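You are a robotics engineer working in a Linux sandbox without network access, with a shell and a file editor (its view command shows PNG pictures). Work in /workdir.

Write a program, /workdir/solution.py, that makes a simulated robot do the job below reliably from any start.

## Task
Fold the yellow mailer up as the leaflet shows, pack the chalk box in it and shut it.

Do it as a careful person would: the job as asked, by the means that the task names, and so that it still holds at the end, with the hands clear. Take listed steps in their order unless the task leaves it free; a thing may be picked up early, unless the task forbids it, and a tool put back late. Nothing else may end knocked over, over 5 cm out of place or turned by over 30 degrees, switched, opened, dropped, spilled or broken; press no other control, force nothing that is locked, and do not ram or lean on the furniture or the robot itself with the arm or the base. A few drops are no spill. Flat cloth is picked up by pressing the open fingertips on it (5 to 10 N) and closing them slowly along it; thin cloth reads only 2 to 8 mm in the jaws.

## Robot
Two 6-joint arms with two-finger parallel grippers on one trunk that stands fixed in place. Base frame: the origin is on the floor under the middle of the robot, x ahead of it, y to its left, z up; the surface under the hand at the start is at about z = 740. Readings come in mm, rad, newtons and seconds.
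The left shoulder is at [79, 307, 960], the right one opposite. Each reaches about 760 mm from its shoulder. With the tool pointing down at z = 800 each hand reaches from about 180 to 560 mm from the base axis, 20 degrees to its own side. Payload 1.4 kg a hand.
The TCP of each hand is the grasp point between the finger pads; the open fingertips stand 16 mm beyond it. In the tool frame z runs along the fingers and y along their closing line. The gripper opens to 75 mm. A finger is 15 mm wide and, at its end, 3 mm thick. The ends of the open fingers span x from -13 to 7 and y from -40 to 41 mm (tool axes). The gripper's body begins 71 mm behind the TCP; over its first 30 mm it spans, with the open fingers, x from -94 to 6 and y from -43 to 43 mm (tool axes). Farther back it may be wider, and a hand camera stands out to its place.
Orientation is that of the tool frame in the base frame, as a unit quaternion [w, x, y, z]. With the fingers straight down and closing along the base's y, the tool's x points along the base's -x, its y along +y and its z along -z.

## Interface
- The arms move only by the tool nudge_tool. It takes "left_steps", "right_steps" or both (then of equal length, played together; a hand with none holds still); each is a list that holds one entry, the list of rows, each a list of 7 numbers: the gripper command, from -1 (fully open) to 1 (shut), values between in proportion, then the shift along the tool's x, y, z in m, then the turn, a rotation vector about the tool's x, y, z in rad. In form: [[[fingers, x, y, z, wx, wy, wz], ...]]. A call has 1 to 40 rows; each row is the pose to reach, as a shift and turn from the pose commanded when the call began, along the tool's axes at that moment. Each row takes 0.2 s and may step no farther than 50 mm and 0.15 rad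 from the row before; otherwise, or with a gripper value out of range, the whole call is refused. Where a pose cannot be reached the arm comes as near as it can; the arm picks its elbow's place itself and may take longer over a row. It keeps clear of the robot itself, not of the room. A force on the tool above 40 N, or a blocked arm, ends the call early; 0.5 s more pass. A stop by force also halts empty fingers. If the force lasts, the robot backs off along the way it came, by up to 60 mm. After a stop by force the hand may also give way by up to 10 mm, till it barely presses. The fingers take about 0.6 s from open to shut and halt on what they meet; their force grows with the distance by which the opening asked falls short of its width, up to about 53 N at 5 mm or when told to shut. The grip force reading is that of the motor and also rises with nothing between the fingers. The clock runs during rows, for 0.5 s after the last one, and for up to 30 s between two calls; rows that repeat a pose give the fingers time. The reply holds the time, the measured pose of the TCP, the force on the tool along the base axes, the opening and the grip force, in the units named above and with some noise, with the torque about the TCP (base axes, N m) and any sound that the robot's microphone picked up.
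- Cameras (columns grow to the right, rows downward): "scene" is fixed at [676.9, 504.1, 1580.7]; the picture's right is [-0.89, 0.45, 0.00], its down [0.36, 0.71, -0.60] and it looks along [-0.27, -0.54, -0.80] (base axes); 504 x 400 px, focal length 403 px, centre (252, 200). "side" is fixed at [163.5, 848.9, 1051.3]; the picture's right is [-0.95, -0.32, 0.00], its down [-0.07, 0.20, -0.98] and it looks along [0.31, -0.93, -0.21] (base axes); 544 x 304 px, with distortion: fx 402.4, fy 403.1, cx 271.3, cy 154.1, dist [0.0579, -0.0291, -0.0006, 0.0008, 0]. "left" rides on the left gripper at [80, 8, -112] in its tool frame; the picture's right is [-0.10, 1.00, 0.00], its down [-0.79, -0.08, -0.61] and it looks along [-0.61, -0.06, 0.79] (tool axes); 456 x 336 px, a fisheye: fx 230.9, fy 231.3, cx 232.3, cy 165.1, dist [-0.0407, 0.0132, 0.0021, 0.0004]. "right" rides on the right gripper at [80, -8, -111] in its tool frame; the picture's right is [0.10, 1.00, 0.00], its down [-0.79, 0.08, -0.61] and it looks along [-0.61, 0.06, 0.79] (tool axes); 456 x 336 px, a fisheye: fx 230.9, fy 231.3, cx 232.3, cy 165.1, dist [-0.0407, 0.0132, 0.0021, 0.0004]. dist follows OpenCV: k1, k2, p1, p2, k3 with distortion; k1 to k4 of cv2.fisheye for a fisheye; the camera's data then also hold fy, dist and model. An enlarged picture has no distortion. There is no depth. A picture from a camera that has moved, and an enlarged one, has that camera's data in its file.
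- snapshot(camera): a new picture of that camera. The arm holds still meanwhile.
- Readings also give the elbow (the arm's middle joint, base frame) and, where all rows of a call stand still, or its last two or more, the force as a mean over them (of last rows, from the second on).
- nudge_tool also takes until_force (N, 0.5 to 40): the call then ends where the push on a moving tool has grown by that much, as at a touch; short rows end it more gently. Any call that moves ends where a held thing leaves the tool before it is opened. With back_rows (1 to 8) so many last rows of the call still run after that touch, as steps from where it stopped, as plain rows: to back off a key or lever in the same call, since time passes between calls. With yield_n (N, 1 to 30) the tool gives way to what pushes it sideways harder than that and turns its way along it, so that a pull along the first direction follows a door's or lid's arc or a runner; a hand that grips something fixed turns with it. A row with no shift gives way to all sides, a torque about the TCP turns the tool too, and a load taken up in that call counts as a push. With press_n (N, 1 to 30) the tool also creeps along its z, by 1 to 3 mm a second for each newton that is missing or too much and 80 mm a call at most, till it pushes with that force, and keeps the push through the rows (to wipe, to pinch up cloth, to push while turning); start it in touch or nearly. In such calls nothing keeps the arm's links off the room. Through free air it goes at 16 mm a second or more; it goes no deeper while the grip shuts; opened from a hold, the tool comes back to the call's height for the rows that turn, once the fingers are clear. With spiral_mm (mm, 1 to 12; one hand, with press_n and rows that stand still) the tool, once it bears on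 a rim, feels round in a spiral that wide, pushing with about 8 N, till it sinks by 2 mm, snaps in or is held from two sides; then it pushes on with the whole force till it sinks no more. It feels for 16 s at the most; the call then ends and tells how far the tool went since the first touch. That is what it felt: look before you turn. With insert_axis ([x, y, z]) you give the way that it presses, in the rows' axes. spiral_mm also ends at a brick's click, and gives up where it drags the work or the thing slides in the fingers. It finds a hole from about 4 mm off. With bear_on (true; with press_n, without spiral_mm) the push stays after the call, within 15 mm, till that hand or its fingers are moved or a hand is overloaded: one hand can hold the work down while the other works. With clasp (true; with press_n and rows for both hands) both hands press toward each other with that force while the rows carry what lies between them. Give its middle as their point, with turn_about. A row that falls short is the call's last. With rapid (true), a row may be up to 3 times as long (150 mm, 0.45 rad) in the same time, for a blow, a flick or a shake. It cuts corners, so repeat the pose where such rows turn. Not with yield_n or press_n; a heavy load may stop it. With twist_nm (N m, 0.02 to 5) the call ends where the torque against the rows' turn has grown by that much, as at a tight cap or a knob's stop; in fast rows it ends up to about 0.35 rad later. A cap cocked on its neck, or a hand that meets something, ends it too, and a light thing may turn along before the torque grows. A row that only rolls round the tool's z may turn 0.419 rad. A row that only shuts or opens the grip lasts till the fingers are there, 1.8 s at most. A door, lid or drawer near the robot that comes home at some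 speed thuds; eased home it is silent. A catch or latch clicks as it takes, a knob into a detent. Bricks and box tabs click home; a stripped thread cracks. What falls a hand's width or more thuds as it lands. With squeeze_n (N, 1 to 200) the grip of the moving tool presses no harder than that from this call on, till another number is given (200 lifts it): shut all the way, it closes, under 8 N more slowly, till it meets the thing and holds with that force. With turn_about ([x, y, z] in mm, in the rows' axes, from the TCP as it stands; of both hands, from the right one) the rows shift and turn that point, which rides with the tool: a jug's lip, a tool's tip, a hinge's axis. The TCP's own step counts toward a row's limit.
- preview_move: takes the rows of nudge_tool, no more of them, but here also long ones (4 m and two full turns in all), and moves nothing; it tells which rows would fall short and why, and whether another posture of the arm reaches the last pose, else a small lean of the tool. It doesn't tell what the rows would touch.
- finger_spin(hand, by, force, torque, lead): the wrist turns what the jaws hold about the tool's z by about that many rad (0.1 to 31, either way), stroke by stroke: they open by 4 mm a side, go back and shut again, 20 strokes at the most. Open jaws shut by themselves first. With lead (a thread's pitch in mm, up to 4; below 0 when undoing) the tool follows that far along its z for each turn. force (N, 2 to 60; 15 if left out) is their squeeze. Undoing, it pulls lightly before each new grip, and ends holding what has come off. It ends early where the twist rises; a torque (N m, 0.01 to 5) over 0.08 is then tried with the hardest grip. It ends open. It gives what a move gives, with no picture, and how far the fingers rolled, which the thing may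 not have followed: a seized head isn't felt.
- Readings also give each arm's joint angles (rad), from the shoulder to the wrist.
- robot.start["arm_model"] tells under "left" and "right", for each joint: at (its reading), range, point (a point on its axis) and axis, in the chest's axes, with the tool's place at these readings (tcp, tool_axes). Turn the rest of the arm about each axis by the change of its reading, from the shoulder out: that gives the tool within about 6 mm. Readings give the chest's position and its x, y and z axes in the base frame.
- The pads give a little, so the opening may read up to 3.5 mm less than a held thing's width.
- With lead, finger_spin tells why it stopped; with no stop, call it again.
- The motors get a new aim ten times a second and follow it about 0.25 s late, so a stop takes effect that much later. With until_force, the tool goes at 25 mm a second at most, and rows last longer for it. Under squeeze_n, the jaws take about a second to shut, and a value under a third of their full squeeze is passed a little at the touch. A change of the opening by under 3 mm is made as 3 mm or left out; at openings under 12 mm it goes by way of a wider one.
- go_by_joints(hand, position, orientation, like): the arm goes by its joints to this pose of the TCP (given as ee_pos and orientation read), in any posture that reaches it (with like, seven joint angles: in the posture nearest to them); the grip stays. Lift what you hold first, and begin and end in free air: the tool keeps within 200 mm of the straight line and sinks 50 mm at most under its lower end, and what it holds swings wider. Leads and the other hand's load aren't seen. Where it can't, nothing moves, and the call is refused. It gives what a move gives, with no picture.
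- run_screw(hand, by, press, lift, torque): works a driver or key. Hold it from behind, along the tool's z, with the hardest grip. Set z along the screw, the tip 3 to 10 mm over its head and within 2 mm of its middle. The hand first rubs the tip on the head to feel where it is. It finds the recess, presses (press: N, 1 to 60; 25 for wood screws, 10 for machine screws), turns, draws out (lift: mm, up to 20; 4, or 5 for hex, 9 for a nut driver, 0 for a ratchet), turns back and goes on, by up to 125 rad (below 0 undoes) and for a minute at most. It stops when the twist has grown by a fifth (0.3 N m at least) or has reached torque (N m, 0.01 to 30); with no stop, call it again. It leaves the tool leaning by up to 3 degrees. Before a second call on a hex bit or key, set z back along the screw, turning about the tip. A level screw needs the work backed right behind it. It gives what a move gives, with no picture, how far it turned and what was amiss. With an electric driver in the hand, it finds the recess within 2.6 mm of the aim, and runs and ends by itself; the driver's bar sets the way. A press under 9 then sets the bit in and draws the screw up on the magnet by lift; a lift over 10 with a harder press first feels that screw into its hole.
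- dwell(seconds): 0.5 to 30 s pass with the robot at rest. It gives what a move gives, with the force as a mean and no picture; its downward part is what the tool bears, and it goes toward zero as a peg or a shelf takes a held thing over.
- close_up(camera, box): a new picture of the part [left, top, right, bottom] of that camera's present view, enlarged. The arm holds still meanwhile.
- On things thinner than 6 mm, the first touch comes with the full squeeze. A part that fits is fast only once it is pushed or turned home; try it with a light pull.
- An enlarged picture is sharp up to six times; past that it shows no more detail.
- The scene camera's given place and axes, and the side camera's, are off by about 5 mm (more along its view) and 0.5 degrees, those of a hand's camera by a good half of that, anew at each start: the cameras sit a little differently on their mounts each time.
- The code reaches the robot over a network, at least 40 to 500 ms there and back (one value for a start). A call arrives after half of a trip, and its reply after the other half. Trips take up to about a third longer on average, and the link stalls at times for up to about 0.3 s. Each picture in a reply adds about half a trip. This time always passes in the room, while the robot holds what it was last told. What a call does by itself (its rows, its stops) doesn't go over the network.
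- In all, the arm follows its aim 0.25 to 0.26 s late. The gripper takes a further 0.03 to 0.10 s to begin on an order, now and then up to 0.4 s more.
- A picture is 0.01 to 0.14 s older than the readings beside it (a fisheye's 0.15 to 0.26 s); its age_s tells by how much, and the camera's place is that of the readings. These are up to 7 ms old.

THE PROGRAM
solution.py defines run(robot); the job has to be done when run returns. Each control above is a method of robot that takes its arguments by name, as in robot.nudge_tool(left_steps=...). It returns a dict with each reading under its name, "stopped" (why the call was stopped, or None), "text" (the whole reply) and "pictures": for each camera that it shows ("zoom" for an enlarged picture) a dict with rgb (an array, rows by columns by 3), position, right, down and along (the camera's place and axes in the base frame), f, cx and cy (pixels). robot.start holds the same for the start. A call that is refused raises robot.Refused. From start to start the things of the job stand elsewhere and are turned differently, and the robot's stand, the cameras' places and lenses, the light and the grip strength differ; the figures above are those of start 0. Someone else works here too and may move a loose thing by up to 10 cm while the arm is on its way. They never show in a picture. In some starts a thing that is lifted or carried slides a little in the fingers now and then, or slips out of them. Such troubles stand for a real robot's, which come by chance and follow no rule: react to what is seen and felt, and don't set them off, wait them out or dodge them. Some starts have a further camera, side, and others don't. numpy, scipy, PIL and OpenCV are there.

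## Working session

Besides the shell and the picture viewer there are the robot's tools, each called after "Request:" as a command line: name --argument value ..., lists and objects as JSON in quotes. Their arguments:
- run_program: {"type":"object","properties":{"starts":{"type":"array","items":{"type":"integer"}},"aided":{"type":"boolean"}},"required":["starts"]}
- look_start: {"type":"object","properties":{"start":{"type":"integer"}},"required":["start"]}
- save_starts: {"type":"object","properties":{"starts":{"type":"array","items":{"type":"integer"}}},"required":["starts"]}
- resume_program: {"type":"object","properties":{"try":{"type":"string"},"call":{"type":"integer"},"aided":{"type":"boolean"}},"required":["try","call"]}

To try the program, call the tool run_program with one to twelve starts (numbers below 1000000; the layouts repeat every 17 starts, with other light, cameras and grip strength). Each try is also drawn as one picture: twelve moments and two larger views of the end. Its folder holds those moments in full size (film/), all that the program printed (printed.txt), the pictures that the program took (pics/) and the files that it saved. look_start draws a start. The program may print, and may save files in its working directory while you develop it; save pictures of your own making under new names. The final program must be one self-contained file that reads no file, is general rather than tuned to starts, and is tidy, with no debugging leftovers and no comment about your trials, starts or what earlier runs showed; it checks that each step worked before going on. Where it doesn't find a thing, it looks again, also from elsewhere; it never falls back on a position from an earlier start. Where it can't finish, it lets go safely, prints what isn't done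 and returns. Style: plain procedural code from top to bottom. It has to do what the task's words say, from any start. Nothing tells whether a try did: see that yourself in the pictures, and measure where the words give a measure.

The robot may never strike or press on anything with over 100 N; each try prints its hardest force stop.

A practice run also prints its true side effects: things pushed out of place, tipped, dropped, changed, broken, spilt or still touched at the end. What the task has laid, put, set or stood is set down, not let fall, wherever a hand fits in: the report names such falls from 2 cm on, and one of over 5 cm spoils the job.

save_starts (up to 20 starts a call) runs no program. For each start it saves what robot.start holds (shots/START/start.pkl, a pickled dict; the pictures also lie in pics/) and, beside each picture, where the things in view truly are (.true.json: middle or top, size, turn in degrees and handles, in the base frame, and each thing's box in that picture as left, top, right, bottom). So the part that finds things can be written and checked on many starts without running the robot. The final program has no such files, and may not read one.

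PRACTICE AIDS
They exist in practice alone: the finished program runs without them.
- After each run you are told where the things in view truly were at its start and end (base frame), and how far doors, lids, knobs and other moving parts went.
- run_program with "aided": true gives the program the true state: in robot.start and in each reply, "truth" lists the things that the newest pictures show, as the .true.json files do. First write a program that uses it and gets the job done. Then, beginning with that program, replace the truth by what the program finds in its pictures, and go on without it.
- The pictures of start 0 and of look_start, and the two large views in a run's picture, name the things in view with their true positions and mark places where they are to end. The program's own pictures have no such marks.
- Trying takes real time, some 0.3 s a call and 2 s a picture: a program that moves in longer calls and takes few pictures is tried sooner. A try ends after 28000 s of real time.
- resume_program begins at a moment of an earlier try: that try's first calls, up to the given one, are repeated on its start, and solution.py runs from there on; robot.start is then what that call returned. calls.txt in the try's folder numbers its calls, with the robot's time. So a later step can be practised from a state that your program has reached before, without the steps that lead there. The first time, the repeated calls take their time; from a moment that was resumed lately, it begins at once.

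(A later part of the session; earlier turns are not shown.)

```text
truly, at the end (base frame, mm): yellow mailer middle [388.0, 8.0, 741.0], turned -89.0 degrees; chalk box middle [392.0, -9.0, 754.0], turned 92.0 degrees; yellow mailer inside top [392.0, 8.0, 742.0], turned -89.0 degrees; yellow mailer left wall top middle [387.0, 102.0, 793.0], turned to 88.4 degrees (shut 90.0, open 0.0); yellow mailer left front ear middle [355.0, 101.0, 766.0], turned to 89.5 degrees (shut 90.0, open 0.0); yellow mailer right wall top middle [390.0, -85.0, 793.0], turned to 89.1 degrees (shut 90.0, open 0.0); yellow mailer left outer wall middle [387.0, 104.0, 767.0], turned to 89.5 degrees (shut 90.0, open 0.0); yellow mailer left inner wall middle [387.0, 99.0, 768.0], turned to 90.8 degrees (shut 90.0, open 0.0); yellow mailer left lid wing middle [386.0, 95.0, 772.0], turned to 93.1 degrees (shut 90.0, open 0.0); yellow mailer right front ear middle [358.0, -86.0, 766.0], turned to 89.5 degrees (shut 90.0, open 0.0); yellow mailer right outer wall middle [390.0, -88.0, 767.0], turned to 89.5 degrees (shut 90.0, open 0.0); yellow mailer left back ear middle [418.0, 102.0, 765.0], turned to 89.5 degrees (shut 90.0, open 0.0); yellow mailer right inner wall middle [390.0, -83.0, 768.0], turned to 90.1 degrees (shut 90.0, open 0.0); yellow mailer right lid wing middle [388.0, -78.0, 772.0], turned to 93.1 degrees (shut 90.0, open 0.0); yellow mailer right back ear middle [421.0, -85.0, 765.0], turned to 89.5 degrees (shut 90.0, open 0.0); yellow mailer lid middle [388.0, 8.0, 791.0], turned to 90.8 degrees (shut 90.0, open 0.0)
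truly, parts that move: yellow mailer left outer wall turns from 90 (shut) to 0 (open) degrees: 0 at the start, -0.2 to 90.5 on the way, 89.5 at the end; yellow mailer left wall top turns from 90 (shut) to 0 (open) degrees: 0 at the start, -1.5 to 103.1 on the way, 88.4 at the end; yellow mailer left back ear turns from 90 (shut) to 0 (open) degrees: 0 at the start, -19.9 to 148.1 on the way, 89.5 at the end; yellow mailer left inner wall turns from 90 (shut) to 0 (open) degrees: 0 at the start, 0 to 105.2 on the way, 90.8 at the end; yellow mailer left front ear turns from 90 (shut) to 0 (open) degrees: -0 at the start, -64.5 to 150.8 on the way, 89.5 at the end; yellow mailer back wall turns from 90 (shut) to 0 (open) degrees: -0 at the start, -0.2 to 148.7 on the way, 91.3 at the end; yellow mailer front wall turns from 90 (shut) to 0 (open) degrees: 0 at the start, 0 to 158 on the way, 89.1 at the end; yellow mailer left lid wing turns from 90 (shut) to 0 (open) degrees: 0 at the start, 0 to 172.1 on the way, 93.1 at the end
The chalk box is packed and the mailer is shut.

start 110: the program ran to its end; ended at 1379 s after 585 calls; force stops 0; side effects: none; picture: runs/070_start110/film.png
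truly, at the start (base frame, mm): yellow mailer middle [304.0, 116.0, 741.0], turned -84.0 degrees; chalk box middle [415.0, -145.0, 752.0], turned -44.0 degrees; yellow mailer inside top [308.0, 117.0, 742.0], turned -84.0 degrees; yellow mailer left outer wall middle [291.0, 238.0, 741.0], turned to 0.0 degrees (shut 90.0, open 0.0); yellow mailer front wall middle [222.0, 108.0, 741.0], turned to 0.0 degrees (shut 90.0, open 0.0); yellow mailer left front ear middle [211.0, 225.0, 741.0], turned to -0.0 degrees (shut 90.0, open 0.0); yellow mailer left wall top middle [288.0, 266.0, 741.0], turned to 0.0 degrees (shut 90.0, open 0.0); yellow mailer back wall middle [385.0, 125.0, 741.0], turned to -0.0 degrees (shut 90.0, open 0.0); yellow mailer left back ear middle [371.0, 242.0, 741.0], turned to 0.0 degrees (shut 90.0, open 0.0); yellow mailer left inner wall middle [285.0, 293.0, 741.0], turned to 0.0 degrees (shut 90.0, open 0.0); yellow mailer right outer wall middle [316.0, -5.0, 741.0], turned to 0.0 degrees (shut 90.0, open 0.0); yellow mailer lid middle [466.0, 133.0, 741.0], turned to -0.0 degrees (shut 90.0, open 0.0); yellow mailer right front ear middle [236.0, -9.0, 741.0], turned to -0.0 degrees (shut 90.0, open 0.0); yellow mailer left lid wing middle [456.0, 240.0, 741.0], turned to 0.0 degrees (shut 90.0, open 0.0); yellow mailer right back ear middle [396.0, 8.0, 741.0], turned to 0.0 degrees (shut 90.0, open 0.0); yellow mailer right wall top middle [319.0, -33.0, 741.0], turned to 0.0 degrees (shut 90.0, open 0.0)
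truly, at the end (base frame, mm): yellow mailer middle [418.0, 18.0, 741.0], turned -89.0 degrees; chalk box middle [422.0, 0.0, 754.0], turned 92.0 degrees; yellow mailer inside top [422.0, 18.0, 742.0], turned -89.0 degrees; tennis ball middle [485.0, 461.0, 773.0], turned 86.0 degrees; yellow mailer left wall top middle [417.0, 112.0, 793.0], turned to 88.1 degrees (shut 90.0, open 0.0); yellow mailer left front ear middle [385.0, 111.0, 766.0], turned to 89.5 degrees (shut 90.0, open 0.0); yellow mailer left outer wall middle [416.0, 114.0, 767.0], turned to 89.5 degrees (shut 90.0, open 0.0); yellow mailer left inner wall middle [417.0, 109.0, 768.0], turned to 91.1 degrees (shut 90.0, open 0.0); yellow mailer left lid wing middle [415.0, 102.0, 772.0], turned to 100.7 degrees (shut 90.0, open 0.0); yellow mailer right wall top middle [420.0, -76.0, 793.0], turned to 88.3 degrees (shut 90.0, open 0.0); yellow mailer left back ear middle [448.0, 112.0, 765.0], turned to 89.5 degrees (shut 90.0, open 0.0); yellow mailer right front ear middle [388.0, -76.0, 766.0], turned to 89.5 degrees (shut 90.0, open 0.0); yellow mailer right outer wall middle [420.0, -78.0, 767.0], turned to 89.5 degrees (shut 90.0, open 0.0); yellow mailer right inner wall middle [420.0, -73.0, 768.0], turned to 90.9 degrees (shut 90.0, open 0.0); yellow mailer right lid wing middle [418.0, -66.0, 772.0], turned to 100.9 degrees (shut 90.0, open 0.0); yellow mailer right back ear middle [451.0, -75.0, 765.0], turned to 89.5 degrees (shut 90.0, open 0.0)
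truly, parts that move: yellow mailer left outer wall turns from 90 (shut) to 0 (open) degrees: 0 at the start, -0.2 to 90.5 on the way, 89.5 at the end; yellow mailer front wall turns from 90 (shut) to 0 (open) degrees: 0 at the start, 0 to 152.3 on the way, 89.1 at the end; yellow mailer left front ear turns from 90 (shut) to 0 (open) degrees: -0 at the start, -42.3 to 152.3 on the way, 89.5 at the end; yellow mailer left wall top turns from 90 (shut) to 0 (open) degrees: 0 at the start, -1.6 to 101.1 on the way, 88.1 at the end; yellow mailer back wall turns from 90 (shut) to 0 (open) degrees: -0 at the start, -0.1 to 150.3 on the way, 91.3 at the end; yellow mailer left back ear turns from 90 (shut) to 0 (open) degrees: 0 at the start, -24 to 146.1 on the way, 89.5 at the end; yellow mailer left inner wall turns from 90 (shut) to 0 (open) degrees: 0 at the start, 0 to 102.7 on the way, 91.1 at the end; yellow mailer right outer wall turns from 90 (shut) to 0 (open) degrees: 0 at the start, -0.2 to 90.5 on the way, 89.5 at the end
The chalk box is packed and the mailer is shut.

start 114: the program ran to its end; ended at 1541 s after 653 calls; force stops 1, the hardest at 40 N; side effects: none; picture: runs/070_start114/film.png
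truly, at the start (base frame, mm): yellow mailer middle [325.0, 185.0, 741.0], turned -55.0 degrees; chalk box middle [387.0, -152.0, 752.0], turned 139.0 degrees; yellow mailer inside top [328.0, 187.0, 742.0], turned -55.0 degrees; yellow mailer left back ear middle [323.0, 327.0, 741.0], turned to 0.0 degrees (shut 90.0, open 0.0); yellow mailer left outer wall middle [255.0, 284.0, 741.0], turned to 0.0 degrees (shut 90.0, open 0.0); yellow mailer left wall top middle [239.0, 308.0, 741.0], turned to 0.0 degrees (shut 90.0, open 0.0); yellow mailer back wall middle [392.0, 232.0, 741.0], turned to -0.0 degrees (shut 90.0, open 0.0); yellow mailer left lid wing middle [399.0, 367.0, 741.0], turned to 0.0 degrees (shut 90.0, open 0.0); yellow mailer left inner wall middle [223.0, 330.0, 741.0], turned to 0.0 degrees (shut 90.0, open 0.0); yellow mailer lid middle [458.0, 278.0, 741.0], turned to -0.0 degrees (shut 90.0, open 0.0); yellow mailer left front ear middle [191.0, 235.0, 741.0], turned to -0.0 degrees (shut 90.0, open 0.0); yellow mailer front wall middle [258.0, 138.0, 741.0], turned to 0.0 degrees (shut 90.0, open 0.0); yellow mailer tuck flap middle [522.0, 323.0, 741.0], turned to -0.0 degrees (shut 90.0, open 0.0); yellow mailer right back ear middle [458.0, 134.0, 741.0], turned to 0.0 degrees (shut 90.0, open 0.0); tennis ball middle [462.0, 499.0, 773.0], turned 105.0 degrees; yellow mailer right lid wing middle [521.0, 192.0, 741.0], turned to 0.0 degrees (shut 90.0, open 0.0)
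truly, at the end (base frame, mm): yellow mailer middle [394.0, 3.0, 741.0], turned -91.0 degrees; chalk box middle [400.0, -16.0, 754.0], turned -92.0 degrees; yellow mailer inside top [398.0, 3.0, 742.0], turned -91.0 degrees; yellow mailer left wall top middle [396.0, 97.0, 793.0], turned to 93.7 degrees (shut 90.0, open 0.0); tennis ball middle [462.0, 499.0, 773.0], turned 105.0 degrees; yellow mailer right wall top middle [392.0, -91.0, 793.0], turned to 90.3 degrees (shut 90.0, open 0.0); yellow mailer left front ear middle [364.0, 97.0, 766.0], turned to 89.5 degrees (shut 90.0, open 0.0); yellow mailer left outer wall middle [396.0, 99.0, 767.0], turned to 89.5 degrees (shut 90.0, open 0.0); yellow mailer right front ear middle [361.0, -90.0, 766.0], turned to 89.5 degrees (shut 90.0, open 0.0); yellow mailer left lid wing middle [395.0, 90.0, 772.0], turned to 92.9 degrees (shut 90.0, open 0.0); yellow mailer left inner wall middle [396.0, 94.0, 767.0], turned to 85.5 degrees (shut 90.0, open 0.0); yellow mailer right outer wall middle [392.0, -93.0, 767.0], turned to 89.5 degrees (shut 90.0, open 0.0); yellow mailer right inner wall middle [393.0, -88.0, 767.0], turned to 88.9 degrees (shut 90.0, open 0.0); yellow mailer right lid wing middle [391.0, -83.0, 772.0], turned to 93.3 degrees (shut 90.0, open 0.0); yellow mailer left back ear middle [427.0, 96.0, 765.0], turned to 89.5 degrees (shut 90.0, open 0.0); yellow mailer right back ear middle [423.0, -91.0, 765.0], turned to 89.5 degrees (shut 90.0, open 0.0)
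truly, parts that move: yellow mailer left back ear turns from 90 (shut) to 0 (open) degrees: 0 at the start, -24.4 to 148.1 on the way, 89.5 at the end; yellow mailer left outer wall turns from 90 (shut) to 0 (open) degrees: 0 at the start, -0.2 to 90.5 on the way, 89.5 at the end; yellow mailer left wall top turns from 90 (shut) to 0 (open) degrees: 0 at the start, -1.4 to 102.5 on the way, 93.7 at the end; yellow mailer back wall turns from 90 (shut) to 0 (open) degrees: -0 at the start, -0.2 to 150.4 on the way, 91.3 at the end; yellow mailer left lid wing turns from 90 (shut) to 0 (open) degrees: 0 at the start, 0 to 172 on the way, 92.9 at the end; yellow mailer left inner wall turns from 90 (shut) to 0 (open) degrees: 0 at the start, -0.8 to 109.4 on the way, 85.5 at the end; yellow mailer lid turns from 90 (shut) to 0 (open) degrees: -0 at the start, -10.8 to 90.9 on the way, 90.9 at the end; yellow mailer left front ear turns from 90 (shut) to 0 (open) degrees: -0 at the start, -57.7 to 149.8 on the way, 89.5 at the end
The chalk box is packed and the mailer is shut.

start 112: the program ran to its end; ended at 1696 s after 667 calls; force stops 0; side effects: none; picture: runs/070_start112/film.png
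truly, at the start (base frame, mm): yellow mailer middle [362.0, 154.0, 741.0], turned -51.0 degrees; chalk box middle [484.0, -80.0, 752.0], turned -121.0 degrees; yellow mailer inside top [365.0, 157.0, 742.0], turned -51.0 degrees; yellow mailer left outer wall middle [285.0, 249.0, 741.0], turned to 0.0 degrees (shut 90.0, open 0.0); yellow mailer left front ear middle [225.0, 195.0, 741.0], turned to -0.0 degrees (shut 90.0, open 0.0); yellow mailer left wall top middle [267.0, 271.0, 741.0], turned to 0.0 degrees (shut 90.0, open 0.0); yellow mailer left inner wall middle [250.0, 292.0, 741.0], turned to 0.0 degrees (shut 90.0, open 0.0); yellow mailer front wall middle [299.0, 103.0, 741.0], turned to 0.0 degrees (shut 90.0, open 0.0); yellow mailer left back ear middle [350.0, 296.0, 741.0], turned to 0.0 degrees (shut 90.0, open 0.0); yellow mailer back wall middle [426.0, 206.0, 741.0], turned to -0.0 degrees (shut 90.0, open 0.0); yellow mailer left lid wing middle [423.0, 341.0, 741.0], turned to 0.0 degrees (shut 90.0, open 0.0); yellow mailer right front ear middle [374.0, 12.0, 741.0], turned to -0.0 degrees (shut 90.0, open 0.0); yellow mailer right outer wall middle [439.0, 60.0, 741.0], turned to 0.0 degrees (shut 90.0, open 0.0); yellow mailer lid middle [488.0, 257.0, 741.0], turned to -0.0 degrees (shut 90.0, open 0.0); yellow mailer right back ear middle [499.0, 114.0, 741.0], turned to 0.0 degrees (shut 90.0, open 0.0); yellow mailer right wall top middle [457.0, 38.0, 741.0], turned to 0.0 degrees (shut 90.0, open 0.0)
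truly, at the end (base frame, mm): yellow mailer middle [418.0, -1.0, 741.0], turned -90.0 degrees; chalk box middle [422.0, -18.0, 754.0], turned -89.0 degrees; yellow mailer inside top [422.0, -1.0, 742.0], turned -90.0 degrees; tennis ball middle [489.0, 463.0, 773.0], turned 59.0 degrees; yellow mailer left wall top middle [417.0, 93.0, 793.0], turned to 92.6 degrees (shut 90.0, open 0.0); yellow mailer right wall top middle [418.0, -95.0, 793.0], turned to 92.1 degrees (shut 90.0, open 0.0); yellow mailer left front ear middle [385.0, 92.0, 766.0], turned to 89.5 degrees (shut 90.0, open 0.0); yellow mailer right front ear middle [386.0, -95.0, 766.0], turned to 89.5 degrees (shut 90.0, open 0.0); yellow mailer left outer wall middle [417.0, 95.0, 767.0], turned to 89.5 degrees (shut 90.0, open 0.0); yellow mailer left inner wall middle [417.0, 90.0, 767.0], turned to 86.6 degrees (shut 90.0, open 0.0); yellow mailer left lid wing middle [416.0, 85.0, 772.0], turned to 95.1 degrees (shut 90.0, open 0.0); yellow mailer right outer wall middle [418.0, -97.0, 767.0], turned to 89.5 degrees (shut 90.0, open 0.0); yellow mailer right inner wall middle [418.0, -92.0, 767.0], turned to 87.1 degrees (shut 90.0, open 0.0); yellow mailer right lid wing middle [417.0, -87.0, 772.0], turned to 95.3 degrees (shut 90.0, open 0.0); yellow mailer left back ear middle [448.0, 93.0, 765.0], turned to 89.5 degrees (shut 90.0, open 0.0); yellow mailer right back ear middle [449.0, -94.0, 765.0], turned to 89.5 degrees (shut 90.0, open 0.0)
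truly, parts that move: yellow mailer left outer wall turns from 90 (shut) to 0 (open) degrees: 0 at the start, -0.2 to 90.5 on the way, 89.5 at the end; yellow mailer left front ear turns from 90 (shut) to 0 (open) degrees: -0 at the start, -33.9 to 149.2 on the way, 89.5 at the end; yellow mailer left wall top turns from 90 (shut) to 0 (open) degrees: 0 at the start, -0.7 to 100.6 on the way, 92.6 at the end; yellow mailer left inner wall turns from 90 (shut) to 0 (open) degrees: 0 at the start, -0.8 to 105.5 on the way, 86.6 at the end; yellow mailer front wall turns from 90 (shut) to 0 (open) degrees: 0 at the start, -0.6 to 150.6 on the way, 89.1 at the end; yellow mailer left back ear turns from 90 (shut) to 0 (open) degrees: 0 at the start, -17.3 to 149.3 on the way, 89.5 at the end; yellow mailer back wall turns from 90 (shut) to 0 (open) degrees: -0 at the start, -0.2 to 148 on the way, 91.4 at the end; yellow mailer left lid wing turns from 90 (shut) to 0 (open) degrees: 0 at the start, 0 to 172 on the way, 95.1 at the end
The chalk box is packed and the mailer is shut.

start 118: the program ran to its end; ended at 1397 s after 622 calls; force stops 0; side effects: none; picture: runs/070_start118/film.png
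truly, at the start (base frame, mm): yellow mailer middle [341.0, 119.0, 741.0], turned -111.0 degrees; chalk box middle [399.0, -85.0, 753.0], turned -126.0 degrees; yellow mailer inside top [345.0, 118.0, 742.0], turned -111.0 degrees; yellow mailer left front ear middle [309.0, 258.0, 741.0], turned to -0.0 degrees (shut 90.0, open 0.0); yellow mailer right inner wall middle [276.0, -47.0, 741.0], turned to -0.0 degrees (shut 90.0, open 0.0); yellow mailer right wall top middle [286.0, -21.0, 741.0], turned to -0.0 degrees (shut 90.0, open 0.0); yellow mailer left outer wall middle [385.0, 233.0, 741.0], turned to 0.0 degrees (shut 90.0, open 0.0); yellow mailer right back ear middle [373.0, -20.0, 741.0], turned to 0.0 degrees (shut 90.0, open 0.0); yellow mailer left wall top middle [396.0, 259.0, 741.0], turned to 0.0 degrees (shut 90.0, open 0.0); yellow mailer right outer wall middle [296.0, 6.0, 741.0], turned to 0.0 degrees (shut 90.0, open 0.0); yellow mailer left inner wall middle [406.0, 285.0, 741.0], turned to 0.0 degrees (shut 90.0, open 0.0); yellow mailer front wall middle [265.0, 149.0, 741.0], turned to 0.0 degrees (shut 90.0, open 0.0); yellow mailer right lid wing middle [456.0, -40.0, 741.0], turned to -0.0 degrees (shut 90.0, open 0.0); yellow mailer left back ear middle [459.0, 200.0, 741.0], turned to 0.0 degrees (shut 90.0, open 0.0); yellow mailer right front ear middle [223.0, 39.0, 741.0], turned to -0.0 degrees (shut 90.0, open 0.0); yellow mailer back wall middle [417.0, 89.0, 741.0], turned to -0.0 degrees (shut 90.0, open 0.0)
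truly, at the end (base frame, mm): yellow mailer middle [405.0, 7.0, 741.0], turned -89.0 degrees; chalk box middle [407.0, -9.0, 754.0], turned -88.0 degrees; yellow mailer inside top [409.0, 7.0, 742.0], turned -89.0 degrees; yellow mailer left wall top middle [403.0, 100.0, 793.0], turned to 92.5 degrees (shut 90.0, open 0.0); yellow mailer left front ear middle [371.0, 100.0, 766.0], turned to 89.5 degrees (shut 90.0, open 0.0); yellow mailer right wall top middle [407.0, -87.0, 793.0], turned to 94.9 degrees (shut 90.0, open 0.0); yellow mailer left outer wall middle [403.0, 103.0, 767.0], turned to 89.5 degrees (shut 90.0, open 0.0); yellow mailer left inner wall middle [403.0, 98.0, 767.0], turned to 86.7 degrees (shut 90.0, open 0.0); yellow mailer left lid wing middle [402.0, 92.0, 772.0], turned to 96.6 degrees (shut 90.0, open 0.0); yellow mailer right front ear middle [375.0, -88.0, 766.0], turned to 89.5 degrees (shut 90.0, open 0.0); tennis ball middle [500.0, 493.0, 773.0], turned 82.0 degrees; yellow mailer right outer wall middle [407.0, -89.0, 767.0], turned to 89.5 degrees (shut 90.0, open 0.0); yellow mailer left back ear middle [434.0, 101.0, 765.0], turned to 89.5 degrees (shut 90.0, open 0.0); yellow mailer right inner wall middle [407.0, -84.0, 767.0], turned to 84.3 degrees (shut 90.0, open 0.0); yellow mailer right lid wing middle [406.0, -79.0, 772.0], turned to 95.0 degrees (shut 90.0, open 0.0); yellow mailer right back ear middle [438.0, -86.0, 765.0], turned to 89.5 degrees (shut 90.0, open 0.0)
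truly, parts that move: yellow mailer left front ear turns from 90 (shut) to 0 (open) degrees: -0 at the start, -54.5 to 149.6 on the way, 89.5 at the end; yellow mailer right inner wall turns from 90 (shut) to 0 (open) degrees: -0 at the start, -0.6 to 100.4 on the way, 84.3 at the end; yellow mailer right wall top turns from 90 (shut) to 0 (open) degrees: -0 at the start, -1.2 to 100.6 on the way, 94.9 at the end; yellow mailer left outer wall turns from 90 (shut) to 0 (open) degrees: 0 at the start, -0.2 to 90.6 on the way, 89.5 at the end; yellow mailer right back ear turns from 90 (shut) to 0 (open) degrees: 0 at the start, -22.1 to 152.1 on the way, 89.5 at the end; yellow mailer left wall top turns from 90 (shut) to 0 (open) degrees: 0 at the start, -1.4 to 103.2 on the way, 92.5 at the end; yellow mailer right outer wall turns from 90 (shut) to 0 (open) degrees: 0 at the start, -0.2 to 90.5 on the way, 89.5 at the end; yellow mailer left inner wall turns from 90 (shut) to 0 (open) degrees: 0 at the start, 0 to 108.9 on the way, 86.7 at the end
The chalk box is packed and the mailer is shut.

start 106: the program ran to its end; ended at 1596 s after 713 calls; force stops 0; side effects: none; picture: runs/070_start106/film.png
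truly, at the start (base frame, mm): yellow mailer middle [339.0, 160.0, 741.0], turned -64.0 degrees; chalk box middle [338.0, -99.0, 752.0], turned 33.0 degrees; yellow mailer inside top [342.0, 161.0, 742.0], turned -64.0 degrees; yellow mailer right front ear middle [317.0, 19.0, 741.0], turned to -0.0 degrees (shut 90.0, open 0.0); yellow mailer right inner wall middle [416.0, -1.0, 741.0], turned to 0.0 degrees (shut 90.0, open 0.0); yellow mailer right wall top middle [404.0, 24.0, 741.0], turned to 0.0 degrees (shut 90.0, open 0.0); yellow mailer right outer wall middle [392.0, 50.0, 741.0], turned to 0.0 degrees (shut 90.0, open 0.0); yellow mailer front wall middle [265.0, 124.0, 741.0], turned to 0.0 degrees (shut 90.0, open 0.0); yellow mailer left outer wall middle [286.0, 270.0, 741.0], turned to 0.0 degrees (shut 90.0, open 0.0); yellow mailer left wall top middle [274.0, 295.0, 741.0], turned to 0.0 degrees (shut 90.0, open 0.0); yellow mailer left back ear middle [360.0, 301.0, 741.0], turned to 0.0 degrees (shut 90.0, open 0.0); yellow mailer left inner wall middle [261.0, 320.0, 741.0], turned to 0.0 degrees (shut 90.0, open 0.0); yellow mailer left front ear middle [215.0, 231.0, 741.0], turned to -0.0 degrees (shut 90.0, open 0.0); yellow mailer back wall middle [413.0, 195.0, 741.0], turned to -0.0 degrees (shut 90.0, open 0.0); yellow mailer right back ear middle [462.0, 88.0, 741.0], turned to 0.0 degrees (shut 90.0, open 0.0); yellow mailer left lid wing middle [441.0, 327.0, 741.0], turned to 0.0 degrees (shut 90.0, open 0.0)
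truly, at the end (base frame, mm): yellow mailer middle [411.0, 8.0, 741.0], turned -93.0 degrees; chalk box middle [558.0, -174.0, 752.0], turned 91.0 degrees; yellow mailer inside top [415.0, 8.0, 742.0], turned -93.0 degrees; yellow mailer right wall top middle [404.0, -119.0, 784.0], turned to 51.4 degrees (shut 90.0, open 0.0); yellow mailer right lid wing middle [465.0, -102.0, 850.0], turned to 0.1 degrees (shut 90.0, open 0.0); yellow mailer left lid wing middle [477.0, 111.0, 850.0], turned to 0.2 degrees (shut 90.0, open 0.0); yellow mailer right inner wall middle [405.0, -94.0, 792.0], turned to 63.4 degrees (shut 90.0, open 0.0); yellow mailer left wall top middle [417.0, 102.0, 793.0], turned to 88.6 degrees (shut 90.0, open 0.0); yellow mailer left front ear middle [384.0, 103.0, 766.0], turned to 89.5 degrees (shut 90.0, open 0.0); yellow mailer right outer wall middle [405.0, -104.0, 762.0], turned to 51.9 degrees (shut 90.0, open 0.0); yellow mailer right front ear middle [373.0, -83.0, 766.0], turned to 89.9 degrees (shut 90.0, open 0.0); yellow mailer left outer wall middle [417.0, 104.0, 767.0], turned to 89.5 degrees (shut 90.0, open 0.0); yellow mailer left inner wall middle [417.0, 99.0, 768.0], turned to 90.6 degrees (shut 90.0, open 0.0); yellow mailer right back ear middle [438.0, -88.0, 766.0], turned to 88.2 degrees (shut 90.0, open 0.0); yellow mailer left back ear middle [449.0, 100.0, 766.0], turned to 89.5 degrees (shut 90.0, open 0.0); yellow mailer tuck flap middle [467.0, 5.0, 925.0], turned to 17.1 degrees (shut 90.0, open 0.0)
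truly, parts that move: yellow mailer right front ear turns from 90 (shut) to 0 (open) degrees: -0 at the start, -33 to 153.2 on the way, 89.9 at the end; yellow mailer right inner wall turns from 90 (shut) to 0 (open) degrees: 0 at the start, -0.4 to 107.9 on the way, 63.4 at the end; yellow mailer right wall top turns from 90 (shut) to 0 (open) degrees: 0 at the start, -0.7 to 88.1 on the way, 51.4 at the end; yellow mailer right outer wall turns from 90 (shut) to 0 (open) degrees: 0 at the start, -0.2 to 90.5 on the way, 51.9 at the end; yellow mailer front wall turns from 90 (shut) to 0 (open) degrees: 0 at the start, 0 to 150.6 on the way, 87.9 at the end; yellow mailer left outer wall turns from 90 (shut) to 0 (open) degrees: 0 at the start, -0.2 to 90.5 on the way, 89.5 at the end; yellow mailer left wall top turns from 90 (shut) to 0 (open) degrees: 0 at the start, -1 to 100.8 on the way, 88.6 at the end; yellow mailer left back ear turns from 90 (shut) to 0 (open) degrees: 0 at the start, -26.2 to 148.2 on the way, 89.5 at the end
The job is not done: the right side wall is not locked

start 103: the program ran to its end; ended at 1587 s after 668 calls; force stops 0; side effects: none; picture: runs/070_start103/film.png
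truly, at the start (base frame, mm): yellow mailer middle [265.0, 226.0, 741.0], turned -117.0 degrees; chalk box middle [259.0, -53.0, 752.0], turned 126.0 degrees; yellow mailer inside top [269.0, 224.0, 742.0], turned -117.0 degrees; yellow mailer right back ear middle [283.0, 84.0, 741.0], turned to 0.0 degrees (shut 90.0, open 0.0); yellow mailer left outer wall middle [321.0, 334.0, 741.0], turned to 0.0 degrees (shut 90.0, open 0.0); yellow mailer left front ear middle [247.0, 367.0, 741.0], turned to -0.0 degrees (shut 90.0, open 0.0); yellow mailer front wall middle [192.0, 263.0, 741.0], turned to 0.0 degrees (shut 90.0, open 0.0); yellow mailer right inner wall middle [184.0, 67.0, 741.0], turned to 0.0 degrees (shut 90.0, open 0.0); yellow mailer left wall top middle [334.0, 359.0, 741.0], turned to 0.0 degrees (shut 90.0, open 0.0); yellow mailer right wall top middle [196.0, 92.0, 741.0], turned to 0.0 degrees (shut 90.0, open 0.0); yellow mailer right lid wing middle [363.0, 55.0, 741.0], turned to 0.0 degrees (shut 90.0, open 0.0); yellow mailer right outer wall middle [209.0, 117.0, 741.0], turned to 0.0 degrees (shut 90.0, open 0.0); yellow mailer left inner wall middle [347.0, 384.0, 741.0], turned to 0.0 degrees (shut 90.0, open 0.0); yellow mailer left back ear middle [391.0, 293.0, 741.0], turned to 0.0 degrees (shut 90.0, open 0.0); yellow mailer back wall middle [338.0, 188.0, 741.0], turned to -0.0 degrees (shut 90.0, open 0.0); yellow mailer right front ear middle [140.0, 158.0, 741.0], turned to -0.0 degrees (shut 90.0, open 0.0)
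truly, at the end (base frame, mm): yellow mailer middle [393.0, -7.0, 741.0], turned -91.0 degrees; chalk box middle [396.0, -22.0, 754.0], turned 88.0 degrees; yellow mailer inside top [397.0, -7.0, 742.0], turned -91.0 degrees; yellow mailer left wall top middle [396.0, 87.0, 793.0], turned to 92.1 degrees (shut 90.0, open 0.0); yellow mailer right wall top middle [391.0, -101.0, 793.0], turned to 90.1 degrees (shut 90.0, open 0.0); yellow mailer left front ear middle [364.0, 88.0, 766.0], turned to 89.5 degrees (shut 90.0, open 0.0); yellow mailer left outer wall middle [396.0, 89.0, 767.0], turned to 89.5 degrees (shut 90.0, open 0.0); yellow mailer right outer wall middle [391.0, -103.0, 767.0], turned to 89.5 degrees (shut 90.0, open 0.0); yellow mailer left inner wall middle [396.0, 84.0, 767.0], turned to 87.1 degrees (shut 90.0, open 0.0); yellow mailer left lid wing middle [394.0, 77.0, 772.0], turned to 100.8 degrees (shut 90.0, open 0.0); yellow mailer right inner wall middle [391.0, -98.0, 767.0], turned to 89.1 degrees (shut 90.0, open 0.0); yellow mailer right lid wing middle [390.0, -91.0, 772.0], turned to 101.1 degrees (shut 90.0, open 0.0); tennis ball middle [499.0, 516.0, 773.0], turned 91.0 degrees; yellow mailer left back ear middle [427.0, 86.0, 765.0], turned to 89.5 degrees (shut 90.0, open 0.0); yellow mailer right back ear middle [422.0, -101.0, 765.0], turned to 89.5 degrees (shut 90.0, open 0.0); yellow mailer lid middle [393.0, -7.0, 791.0], turned to 90.9 degrees (shut 90.0, open 0.0)
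truly, parts that move: yellow mailer right back ear turns from 90 (shut) to 0 (open) degrees: 0 at the start, -15 to 148.5 on the way, 89.5 at the end; yellow mailer left outer wall turns from 90 (shut) to 0 (open) degrees: 0 at the start, -0.2 to 90.5 on the way, 89.5 at the end; yellow mailer left front ear turns from 90 (shut) to 0 (open) degrees: -0 at the start, -54.3 to 149 on the way, 89.5 at the end; yellow mailer front wall turns from 90 (shut) to 0 (open) degrees: 0 at the start, 0 to 155.5 on the way, 89.2 at the end; yellow mailer right inner wall turns from 90 (shut) to 0 (open) degrees: 0 at the start, -0.9 to 96 on the way, 89.1 at the end; yellow mailer left wall top turns from 90 (shut) to 0 (open) degrees: 0 at the start, 0 to 100.7 on the way, 92.1 at the end; yellow mailer right wall top turns from 90 (shut) to 0 (open) degrees: 0 at the start, -0.6 to 100.7 on the way, 90.1 at the end; yellow mailer right lid wing turns from 90 (shut) to 0 (open) degrees: 0 at the start, 0 to 172.1 on the way, 101.1 at the end
The chalk box is packed and the mailer is shut.

start 102: the program ran to its end; ended at 1504 s after 634 calls; force stops 0; side effects: none; picture: runs/070_start102/film.png
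truly, at the start (base frame, mm): yellow mailer middle [360.0, -37.0, 741.0], turned -73.0 degrees; chalk box middle [449.0, -312.0, 752.0], turned -96.0 degrees; yellow mailer inside top [363.0, -36.0, 742.0], turned -73.0 degrees; tennis ball middle [537.0, 387.0, 773.0], turned 82.0 degrees; bed knob middle [284.0, 565.0, 753.0], turned 90.0 degrees; crown board middle [474.0, 575.0, 744.0], turned -89.0 degrees; bed knob middle [324.0, 615.0, 753.0], turned 90.0 degrees; toy shelf board middle [479.0, 655.0, 748.0], turned -92.0 degrees; shelf divider middle [314.0, 690.0, 767.0], turned -85.0 degrees; toy footboard middle [469.0, 746.0, 781.0], turned -86.0 degrees; yellow mailer left inner wall middle [307.0, 133.0, 741.0], turned to 0.0 degrees (shut 90.0, open 0.0); yellow mailer left wall top middle [315.0, 107.0, 741.0], turned to 0.0 degrees (shut 90.0, open 0.0); yellow mailer left back ear middle [401.0, 100.0, 741.0], turned to 0.0 degrees (shut 90.0, open 0.0); yellow mailer left lid wing middle [486.0, 114.0, 741.0], turned to 0.0 degrees (shut 90.0, open 0.0); yellow mailer left outer wall middle [323.0, 80.0, 741.0], turned to 0.0 degrees (shut 90.0, open 0.0)
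truly, at the end (base frame, mm): yellow mailer middle [402.0, 3.0, 741.0], turned -90.0 degrees; chalk box middle [403.0, -14.0, 754.0], turned -90.0 degrees; yellow mailer inside top [406.0, 3.0, 742.0], turned -90.0 degrees; yellow mailer left wall top middle [402.0, 97.0, 793.0], turned to 88.8 degrees (shut 90.0, open 0.0); yellow mailer right wall top middle [401.0, -90.0, 793.0], turned to 88.4 degrees (shut 90.0, open 0.0); tennis ball middle [537.0, 387.0, 773.0], turned 82.0 degrees; yellow mailer left front ear middle [370.0, 97.0, 766.0], turned to 89.5 degrees (shut 90.0, open 0.0); bed knob middle [284.0, 565.0, 753.0], turned 90.0 degrees; yellow mailer right front ear middle [369.0, -90.0, 766.0], turned to 89.5 degrees (shut 90.0, open 0.0); yellow mailer left outer wall middle [402.0, 100.0, 767.0], turned to 89.5 degrees (shut 90.0, open 0.0); yellow mailer left inner wall middle [402.0, 94.0, 768.0], turned to 90.4 degrees (shut 90.0, open 0.0); yellow mailer right outer wall middle [401.0, -93.0, 767.0], turned to 89.5 degrees (shut 90.0, open 0.0); yellow mailer left lid wing middle [401.0, 87.0, 772.0], turned to 100.5 degrees (shut 90.0, open 0.0); yellow mailer right inner wall middle [401.0, -87.0, 768.0], turned to 90.8 degrees (shut 90.0, open 0.0); yellow mailer right lid wing middle [400.0, -80.0, 772.0], turned to 100.6 degrees (shut 90.0, open 0.0); yellow mailer left back ear middle [433.0, 97.0, 765.0], turned to 89.5 degrees (shut 90.0, open 0.0)
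truly, parts that move: yellow mailer left inner wall turns from 90 (shut) to 0 (open) degrees: 0 at the start, -0.8 to 108.5 on the way, 90.4 at the end; yellow mailer left wall top turns from 90 (shut) to 0 (open) degrees: 0 at the start, -2.1 to 102.7 on the way, 88.8 at the end; yellow mailer left back ear turns from 90 (shut) to 0 (open) degrees: 0 at the start, -20.7 to 150.5 on the way, 89.5 at the end; yellow mailer left lid wing turns from 90 (shut) to 0 (open) degrees: 0 at the start, 0 to 172 on the way, 100.5 at the end; yellow mailer left outer wall turns from 90 (shut) to 0 (open) degrees: 0 at the start, -0.4 to 91.1 on the way, 89.5 at the end; yellow mailer right outer wall turns from 90 (shut) to 0 (open) degrees: 0 at the start, -0.2 to 90.5 on the way, 89.5 at the end; yellow mailer right wall top turns from 90 (shut) to 0 (open) degrees: 0 at the start, -1 to 91.2 on the way, 88.4 at the end; yellow mailer right front ear turns from 90 (shut) to 0 (open) degrees: -0 at the start, -27.8 to 150.3 on the way, 89.5 at the end
The chalk box is packed and the mailer is shut.

start 113: the program ran to its end; ended at 1434 s after 605 calls; force stops 0; side effects: none; picture: runs/070_start113/film.png
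truly, at the start (base frame, mm): yellow mailer middle [333.0, 106.0, 741.0], turned -121.0 degrees; chalk box middle [355.0, -111.0, 752.0], turned 172.0 degrees; yellow mailer inside top [336.0, 104.0, 742.0], turned -121.0 degrees; yellow mailer right inner wall middle [241.0, -47.0, 741.0], turned to 0.0 degrees (shut 90.0, open 0.0); yellow mailer right wall top middle [256.0, -23.0, 741.0], turned to 0.0 degrees (shut 90.0, open 0.0); yellow mailer right outer wall middle [270.0, 1.0, 741.0], turned to 0.0 degrees (shut 90.0, open 0.0); yellow mailer right back ear middle [341.0, -37.0, 741.0], turned to 0.0 degrees (shut 90.0, open 0.0); yellow mailer right front ear middle [203.0, 46.0, 741.0], turned to -0.0 degrees (shut 90.0, open 0.0); yellow mailer right lid wing middle [420.0, -71.0, 741.0], turned to 0.0 degrees (shut 90.0, open 0.0); yellow mailer back wall middle [403.0, 64.0, 741.0], turned to -0.0 degrees (shut 90.0, open 0.0); yellow mailer front wall middle [262.0, 148.0, 741.0], turned to 0.0 degrees (shut 90.0, open 0.0); yellow mailer left front ear middle [324.0, 248.0, 741.0], turned to -0.0 degrees (shut 90.0, open 0.0); yellow mailer lid middle [472.0, 22.0, 741.0], turned to -0.0 degrees (shut 90.0, open 0.0); yellow mailer left outer wall middle [395.0, 210.0, 741.0], turned to -0.0 degrees (shut 90.0, open 0.0); yellow mailer left wall top middle [410.0, 235.0, 741.0], turned to 0.0 degrees (shut 90.0, open 0.0); yellow mailer left inner wall middle [424.0, 259.0, 741.0], turned to 0.0 degrees (shut 90.0, open 0.0)
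truly, at the end (base frame, mm): yellow mailer middle [407.0, 9.0, 741.0], turned -90.0 degrees; chalk box middle [408.0, -6.0, 754.0], turned -91.0 degrees; yellow mailer inside top [411.0, 9.0, 742.0], turned -90.0 degrees; yellow mailer left wall top middle [407.0, 103.0, 793.0], turned to 88.6 degrees (shut 90.0, open 0.0); yellow mailer left front ear middle [375.0, 103.0, 766.0], turned to 89.5 degrees (shut 90.0, open 0.0); yellow mailer right wall top middle [407.0, -85.0, 793.0], turned to 90.6 degrees (shut 90.0, open 0.0); yellow mailer left outer wall middle [407.0, 105.0, 767.0], turned to 89.5 degrees (shut 90.0, open 0.0); yellow mailer left inner wall middle [407.0, 100.0, 768.0], turned to 90.6 degrees (shut 90.0, open 0.0); yellow mailer left lid wing middle [406.0, 95.0, 772.0], turned to 94.5 degrees (shut 90.0, open 0.0); yellow mailer right front ear middle [375.0, -85.0, 766.0], turned to 89.5 degrees (shut 90.0, open 0.0); tennis ball middle [541.0, 442.0, 773.0], turned 96.0 degrees; yellow mailer right outer wall middle [407.0, -87.0, 767.0], turned to 89.5 degrees (shut 90.0, open 0.0); yellow mailer left back ear middle [438.0, 102.0, 765.0], turned to 89.5 degrees (shut 90.0, open 0.0); yellow mailer right inner wall middle [407.0, -82.0, 767.0], turned to 88.6 degrees (shut 90.0, open 0.0); yellow mailer right lid wing middle [405.0, -77.0, 772.0], turned to 93.9 degrees (shut 90.0, open 0.0); yellow mailer right back ear middle [438.0, -85.0, 765.0], turned to 89.5 degrees (shut 90.0, open 0.0)
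truly, parts that move: yellow mailer right inner wall turns from 90 (shut) to 0 (open) degrees: 0 at the start, -0.9 to 109.3 on the way, 88.6 at the end; yellow mailer right wall top turns from 90 (shut) to 0 (open) degrees: 0 at the start, -1.4 to 100.3 on the way, 90.6 at the end; yellow mailer right outer wall turns from 90 (shut) to 0 (open) degrees: 0 at the start, -0.2 to 90.5 on the way, 89.5 at the end; yellow mailer right back ear turns from 90 (shut) to 0 (open) degrees: 0 at the start, -20.9 to 147.4 on the way, 89.5 at the end; yellow mailer right front ear turns from 90 (shut) to 0 (open) degrees: -0 at the start, -43.6 to 150.7 on the way, 89.5 at the end; yellow mailer right lid wing turns from 90 (shut) to 0 (open) degrees: 0 at the start, 0 to 172 on the way, 93.9 at the end; yellow mailer back wall turns from 90 (shut) to 0 (open) degrees: -0 at the start, -0.2 to 149 on the way, 91.4 at the end; yellow mailer front wall turns from 90 (shut) to 0 (open) degrees: 0 at the start, -0.3 to 152.7 on the way, 89.1 at the end
The chalk box is packed and the mailer is shut.

start 116: the program ran to its end; ended at 1548 s after 694 calls; force stops 0; side effects: none; picture: runs/070_start116/film.png
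truly, at the start (base frame, mm): yellow mailer middle [439.0, 271.0, 741.0], turned -111.0 degrees; chalk box middle [644.0, -101.0, 752.0], turned 151.0 degrees; yellow mailer inside top [443.0, 270.0, 742.0], turned -111.0 degrees; yellow mailer front wall middle [363.0, 300.0, 741.0], turned to 0.0 degrees (shut 90.0, open 0.0); yellow mailer right front ear middle [323.0, 189.0, 741.0], turned to -0.0 degrees (shut 90.0, open 0.0); yellow mailer right outer wall middle [396.0, 157.0, 741.0], turned to 0.0 degrees (shut 90.0, open 0.0); yellow mailer left front ear middle [405.0, 410.0, 741.0], turned to -0.0 degrees (shut 90.0, open 0.0); yellow mailer right wall top middle [386.0, 130.0, 741.0], turned to 0.0 degrees (shut 90.0, open 0.0); yellow mailer right inner wall middle [377.0, 104.0, 741.0], turned to 0.0 degrees (shut 90.0, open 0.0); yellow mailer left outer wall middle [482.0, 385.0, 741.0], turned to 0.0 degrees (shut 90.0, open 0.0); yellow mailer back wall middle [516.0, 242.0, 741.0], turned to -0.0 degrees (shut 90.0, open 0.0); yellow mailer right back ear middle [473.0, 133.0, 741.0], turned to 0.0 degrees (shut 90.0, open 0.0); yellow mailer left wall top middle [492.0, 412.0, 741.0], turned to 0.0 degrees (shut 90.0, open 0.0); yellow mailer left inner wall middle [502.0, 438.0, 741.0], turned to 0.0 degrees (shut 90.0, open 0.0); yellow mailer left back ear middle [556.0, 353.0, 741.0], turned to 0.0 degrees (shut 90.0, open 0.0); yellow mailer lid middle [592.0, 214.0, 741.0], turned to -0.0 degrees (shut 90.0, open 0.0)
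truly, at the end (base frame, mm): yellow mailer middle [411.0, 8.0, 741.0], turned -88.0 degrees; chalk box middle [416.0, -8.0, 754.0], turned -89.0 degrees; yellow mailer inside top [415.0, 8.0, 742.0], turned -88.0 degrees; yellow mailer left wall top middle [408.0, 101.0, 793.0], turned to 87.8 degrees (shut 90.0, open 0.0); yellow mailer left front ear middle [376.0, 100.0, 766.0], turned to 89.5 degrees (shut 90.0, open 0.0); yellow mailer right wall top middle [415.0, -86.0, 793.0], turned to 91.0 degrees (shut 90.0, open 0.0); yellow mailer left outer wall middle [408.0, 104.0, 767.0], turned to 89.5 degrees (shut 90.0, open 0.0); yellow mailer right front ear middle [383.0, -87.0, 766.0], turned to 89.5 degrees (shut 90.0, open 0.0); yellow mailer left inner wall middle [408.0, 99.0, 768.0], turned to 91.4 degrees (shut 90.0, open 0.0); yellow mailer left lid wing middle [406.0, 94.0, 772.0], turned to 93.1 degrees (shut 90.0, open 0.0); yellow mailer right outer wall middle [415.0, -88.0, 767.0], turned to 89.5 degrees (shut 90.0, open 0.0); yellow mailer left back ear middle [439.0, 102.0, 765.0], turned to 89.5 degrees (shut 90.0, open 0.0); yellow mailer right inner wall middle [415.0, -83.0, 767.0], turned to 88.3 degrees (shut 90.0, open 0.0); yellow mailer right lid wing middle [413.0, -79.0, 772.0], turned to 93.2 degrees (shut 90.0, open 0.0); yellow mailer right back ear middle [446.0, -85.0, 765.0], turned to 89.5 degrees (shut 90.0, open 0.0); yellow mailer lid middle [411.0, 8.0, 791.0], turned to 90.7 degrees (shut 90.0, open 0.0)
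truly, parts that move: yellow mailer front wall turns from 90 (shut) to 0 (open) degrees: 0 at the start, -0.1 to 148.8 on the way, 89 at the end; yellow mailer right front ear turns from 90 (shut) to 0 (open) degrees: -0 at the start, -27.7 to 149.4 on the way, 89.5 at the end; yellow mailer right outer wall turns from 90 (shut) to 0 (open) degrees: 0 at the start, -0.2 to 90.5 on the way, 89.5 at the end; yellow mailer left front ear turns from 90 (shut) to 0 (open) degrees: -0 at the start, -27.7 to 145.9 on the way, 89.5 at the end; yellow mailer right wall top turns from 90 (shut) to 0 (open) degrees: 0 at the start, -0.5 to 100.2 on the way, 91 at the end; yellow mailer right inner wall turns from 90 (shut) to 0 (open) degrees: 0 at the start, -0.5 to 107.7 on the way, 88.3 at the end; yellow mailer left outer wall turns from 90 (shut) to 0 (open) degrees: 0 at the start, -0.2 to 90.8 on the way, 89.5 at the end; yellow mailer back wall turns from 90 (shut) to 0 (open) degrees: -0 at the start, -0.1 to 150.1 on the way, 91.4 at the end
The chalk box is packed and the mailer is shut.
```

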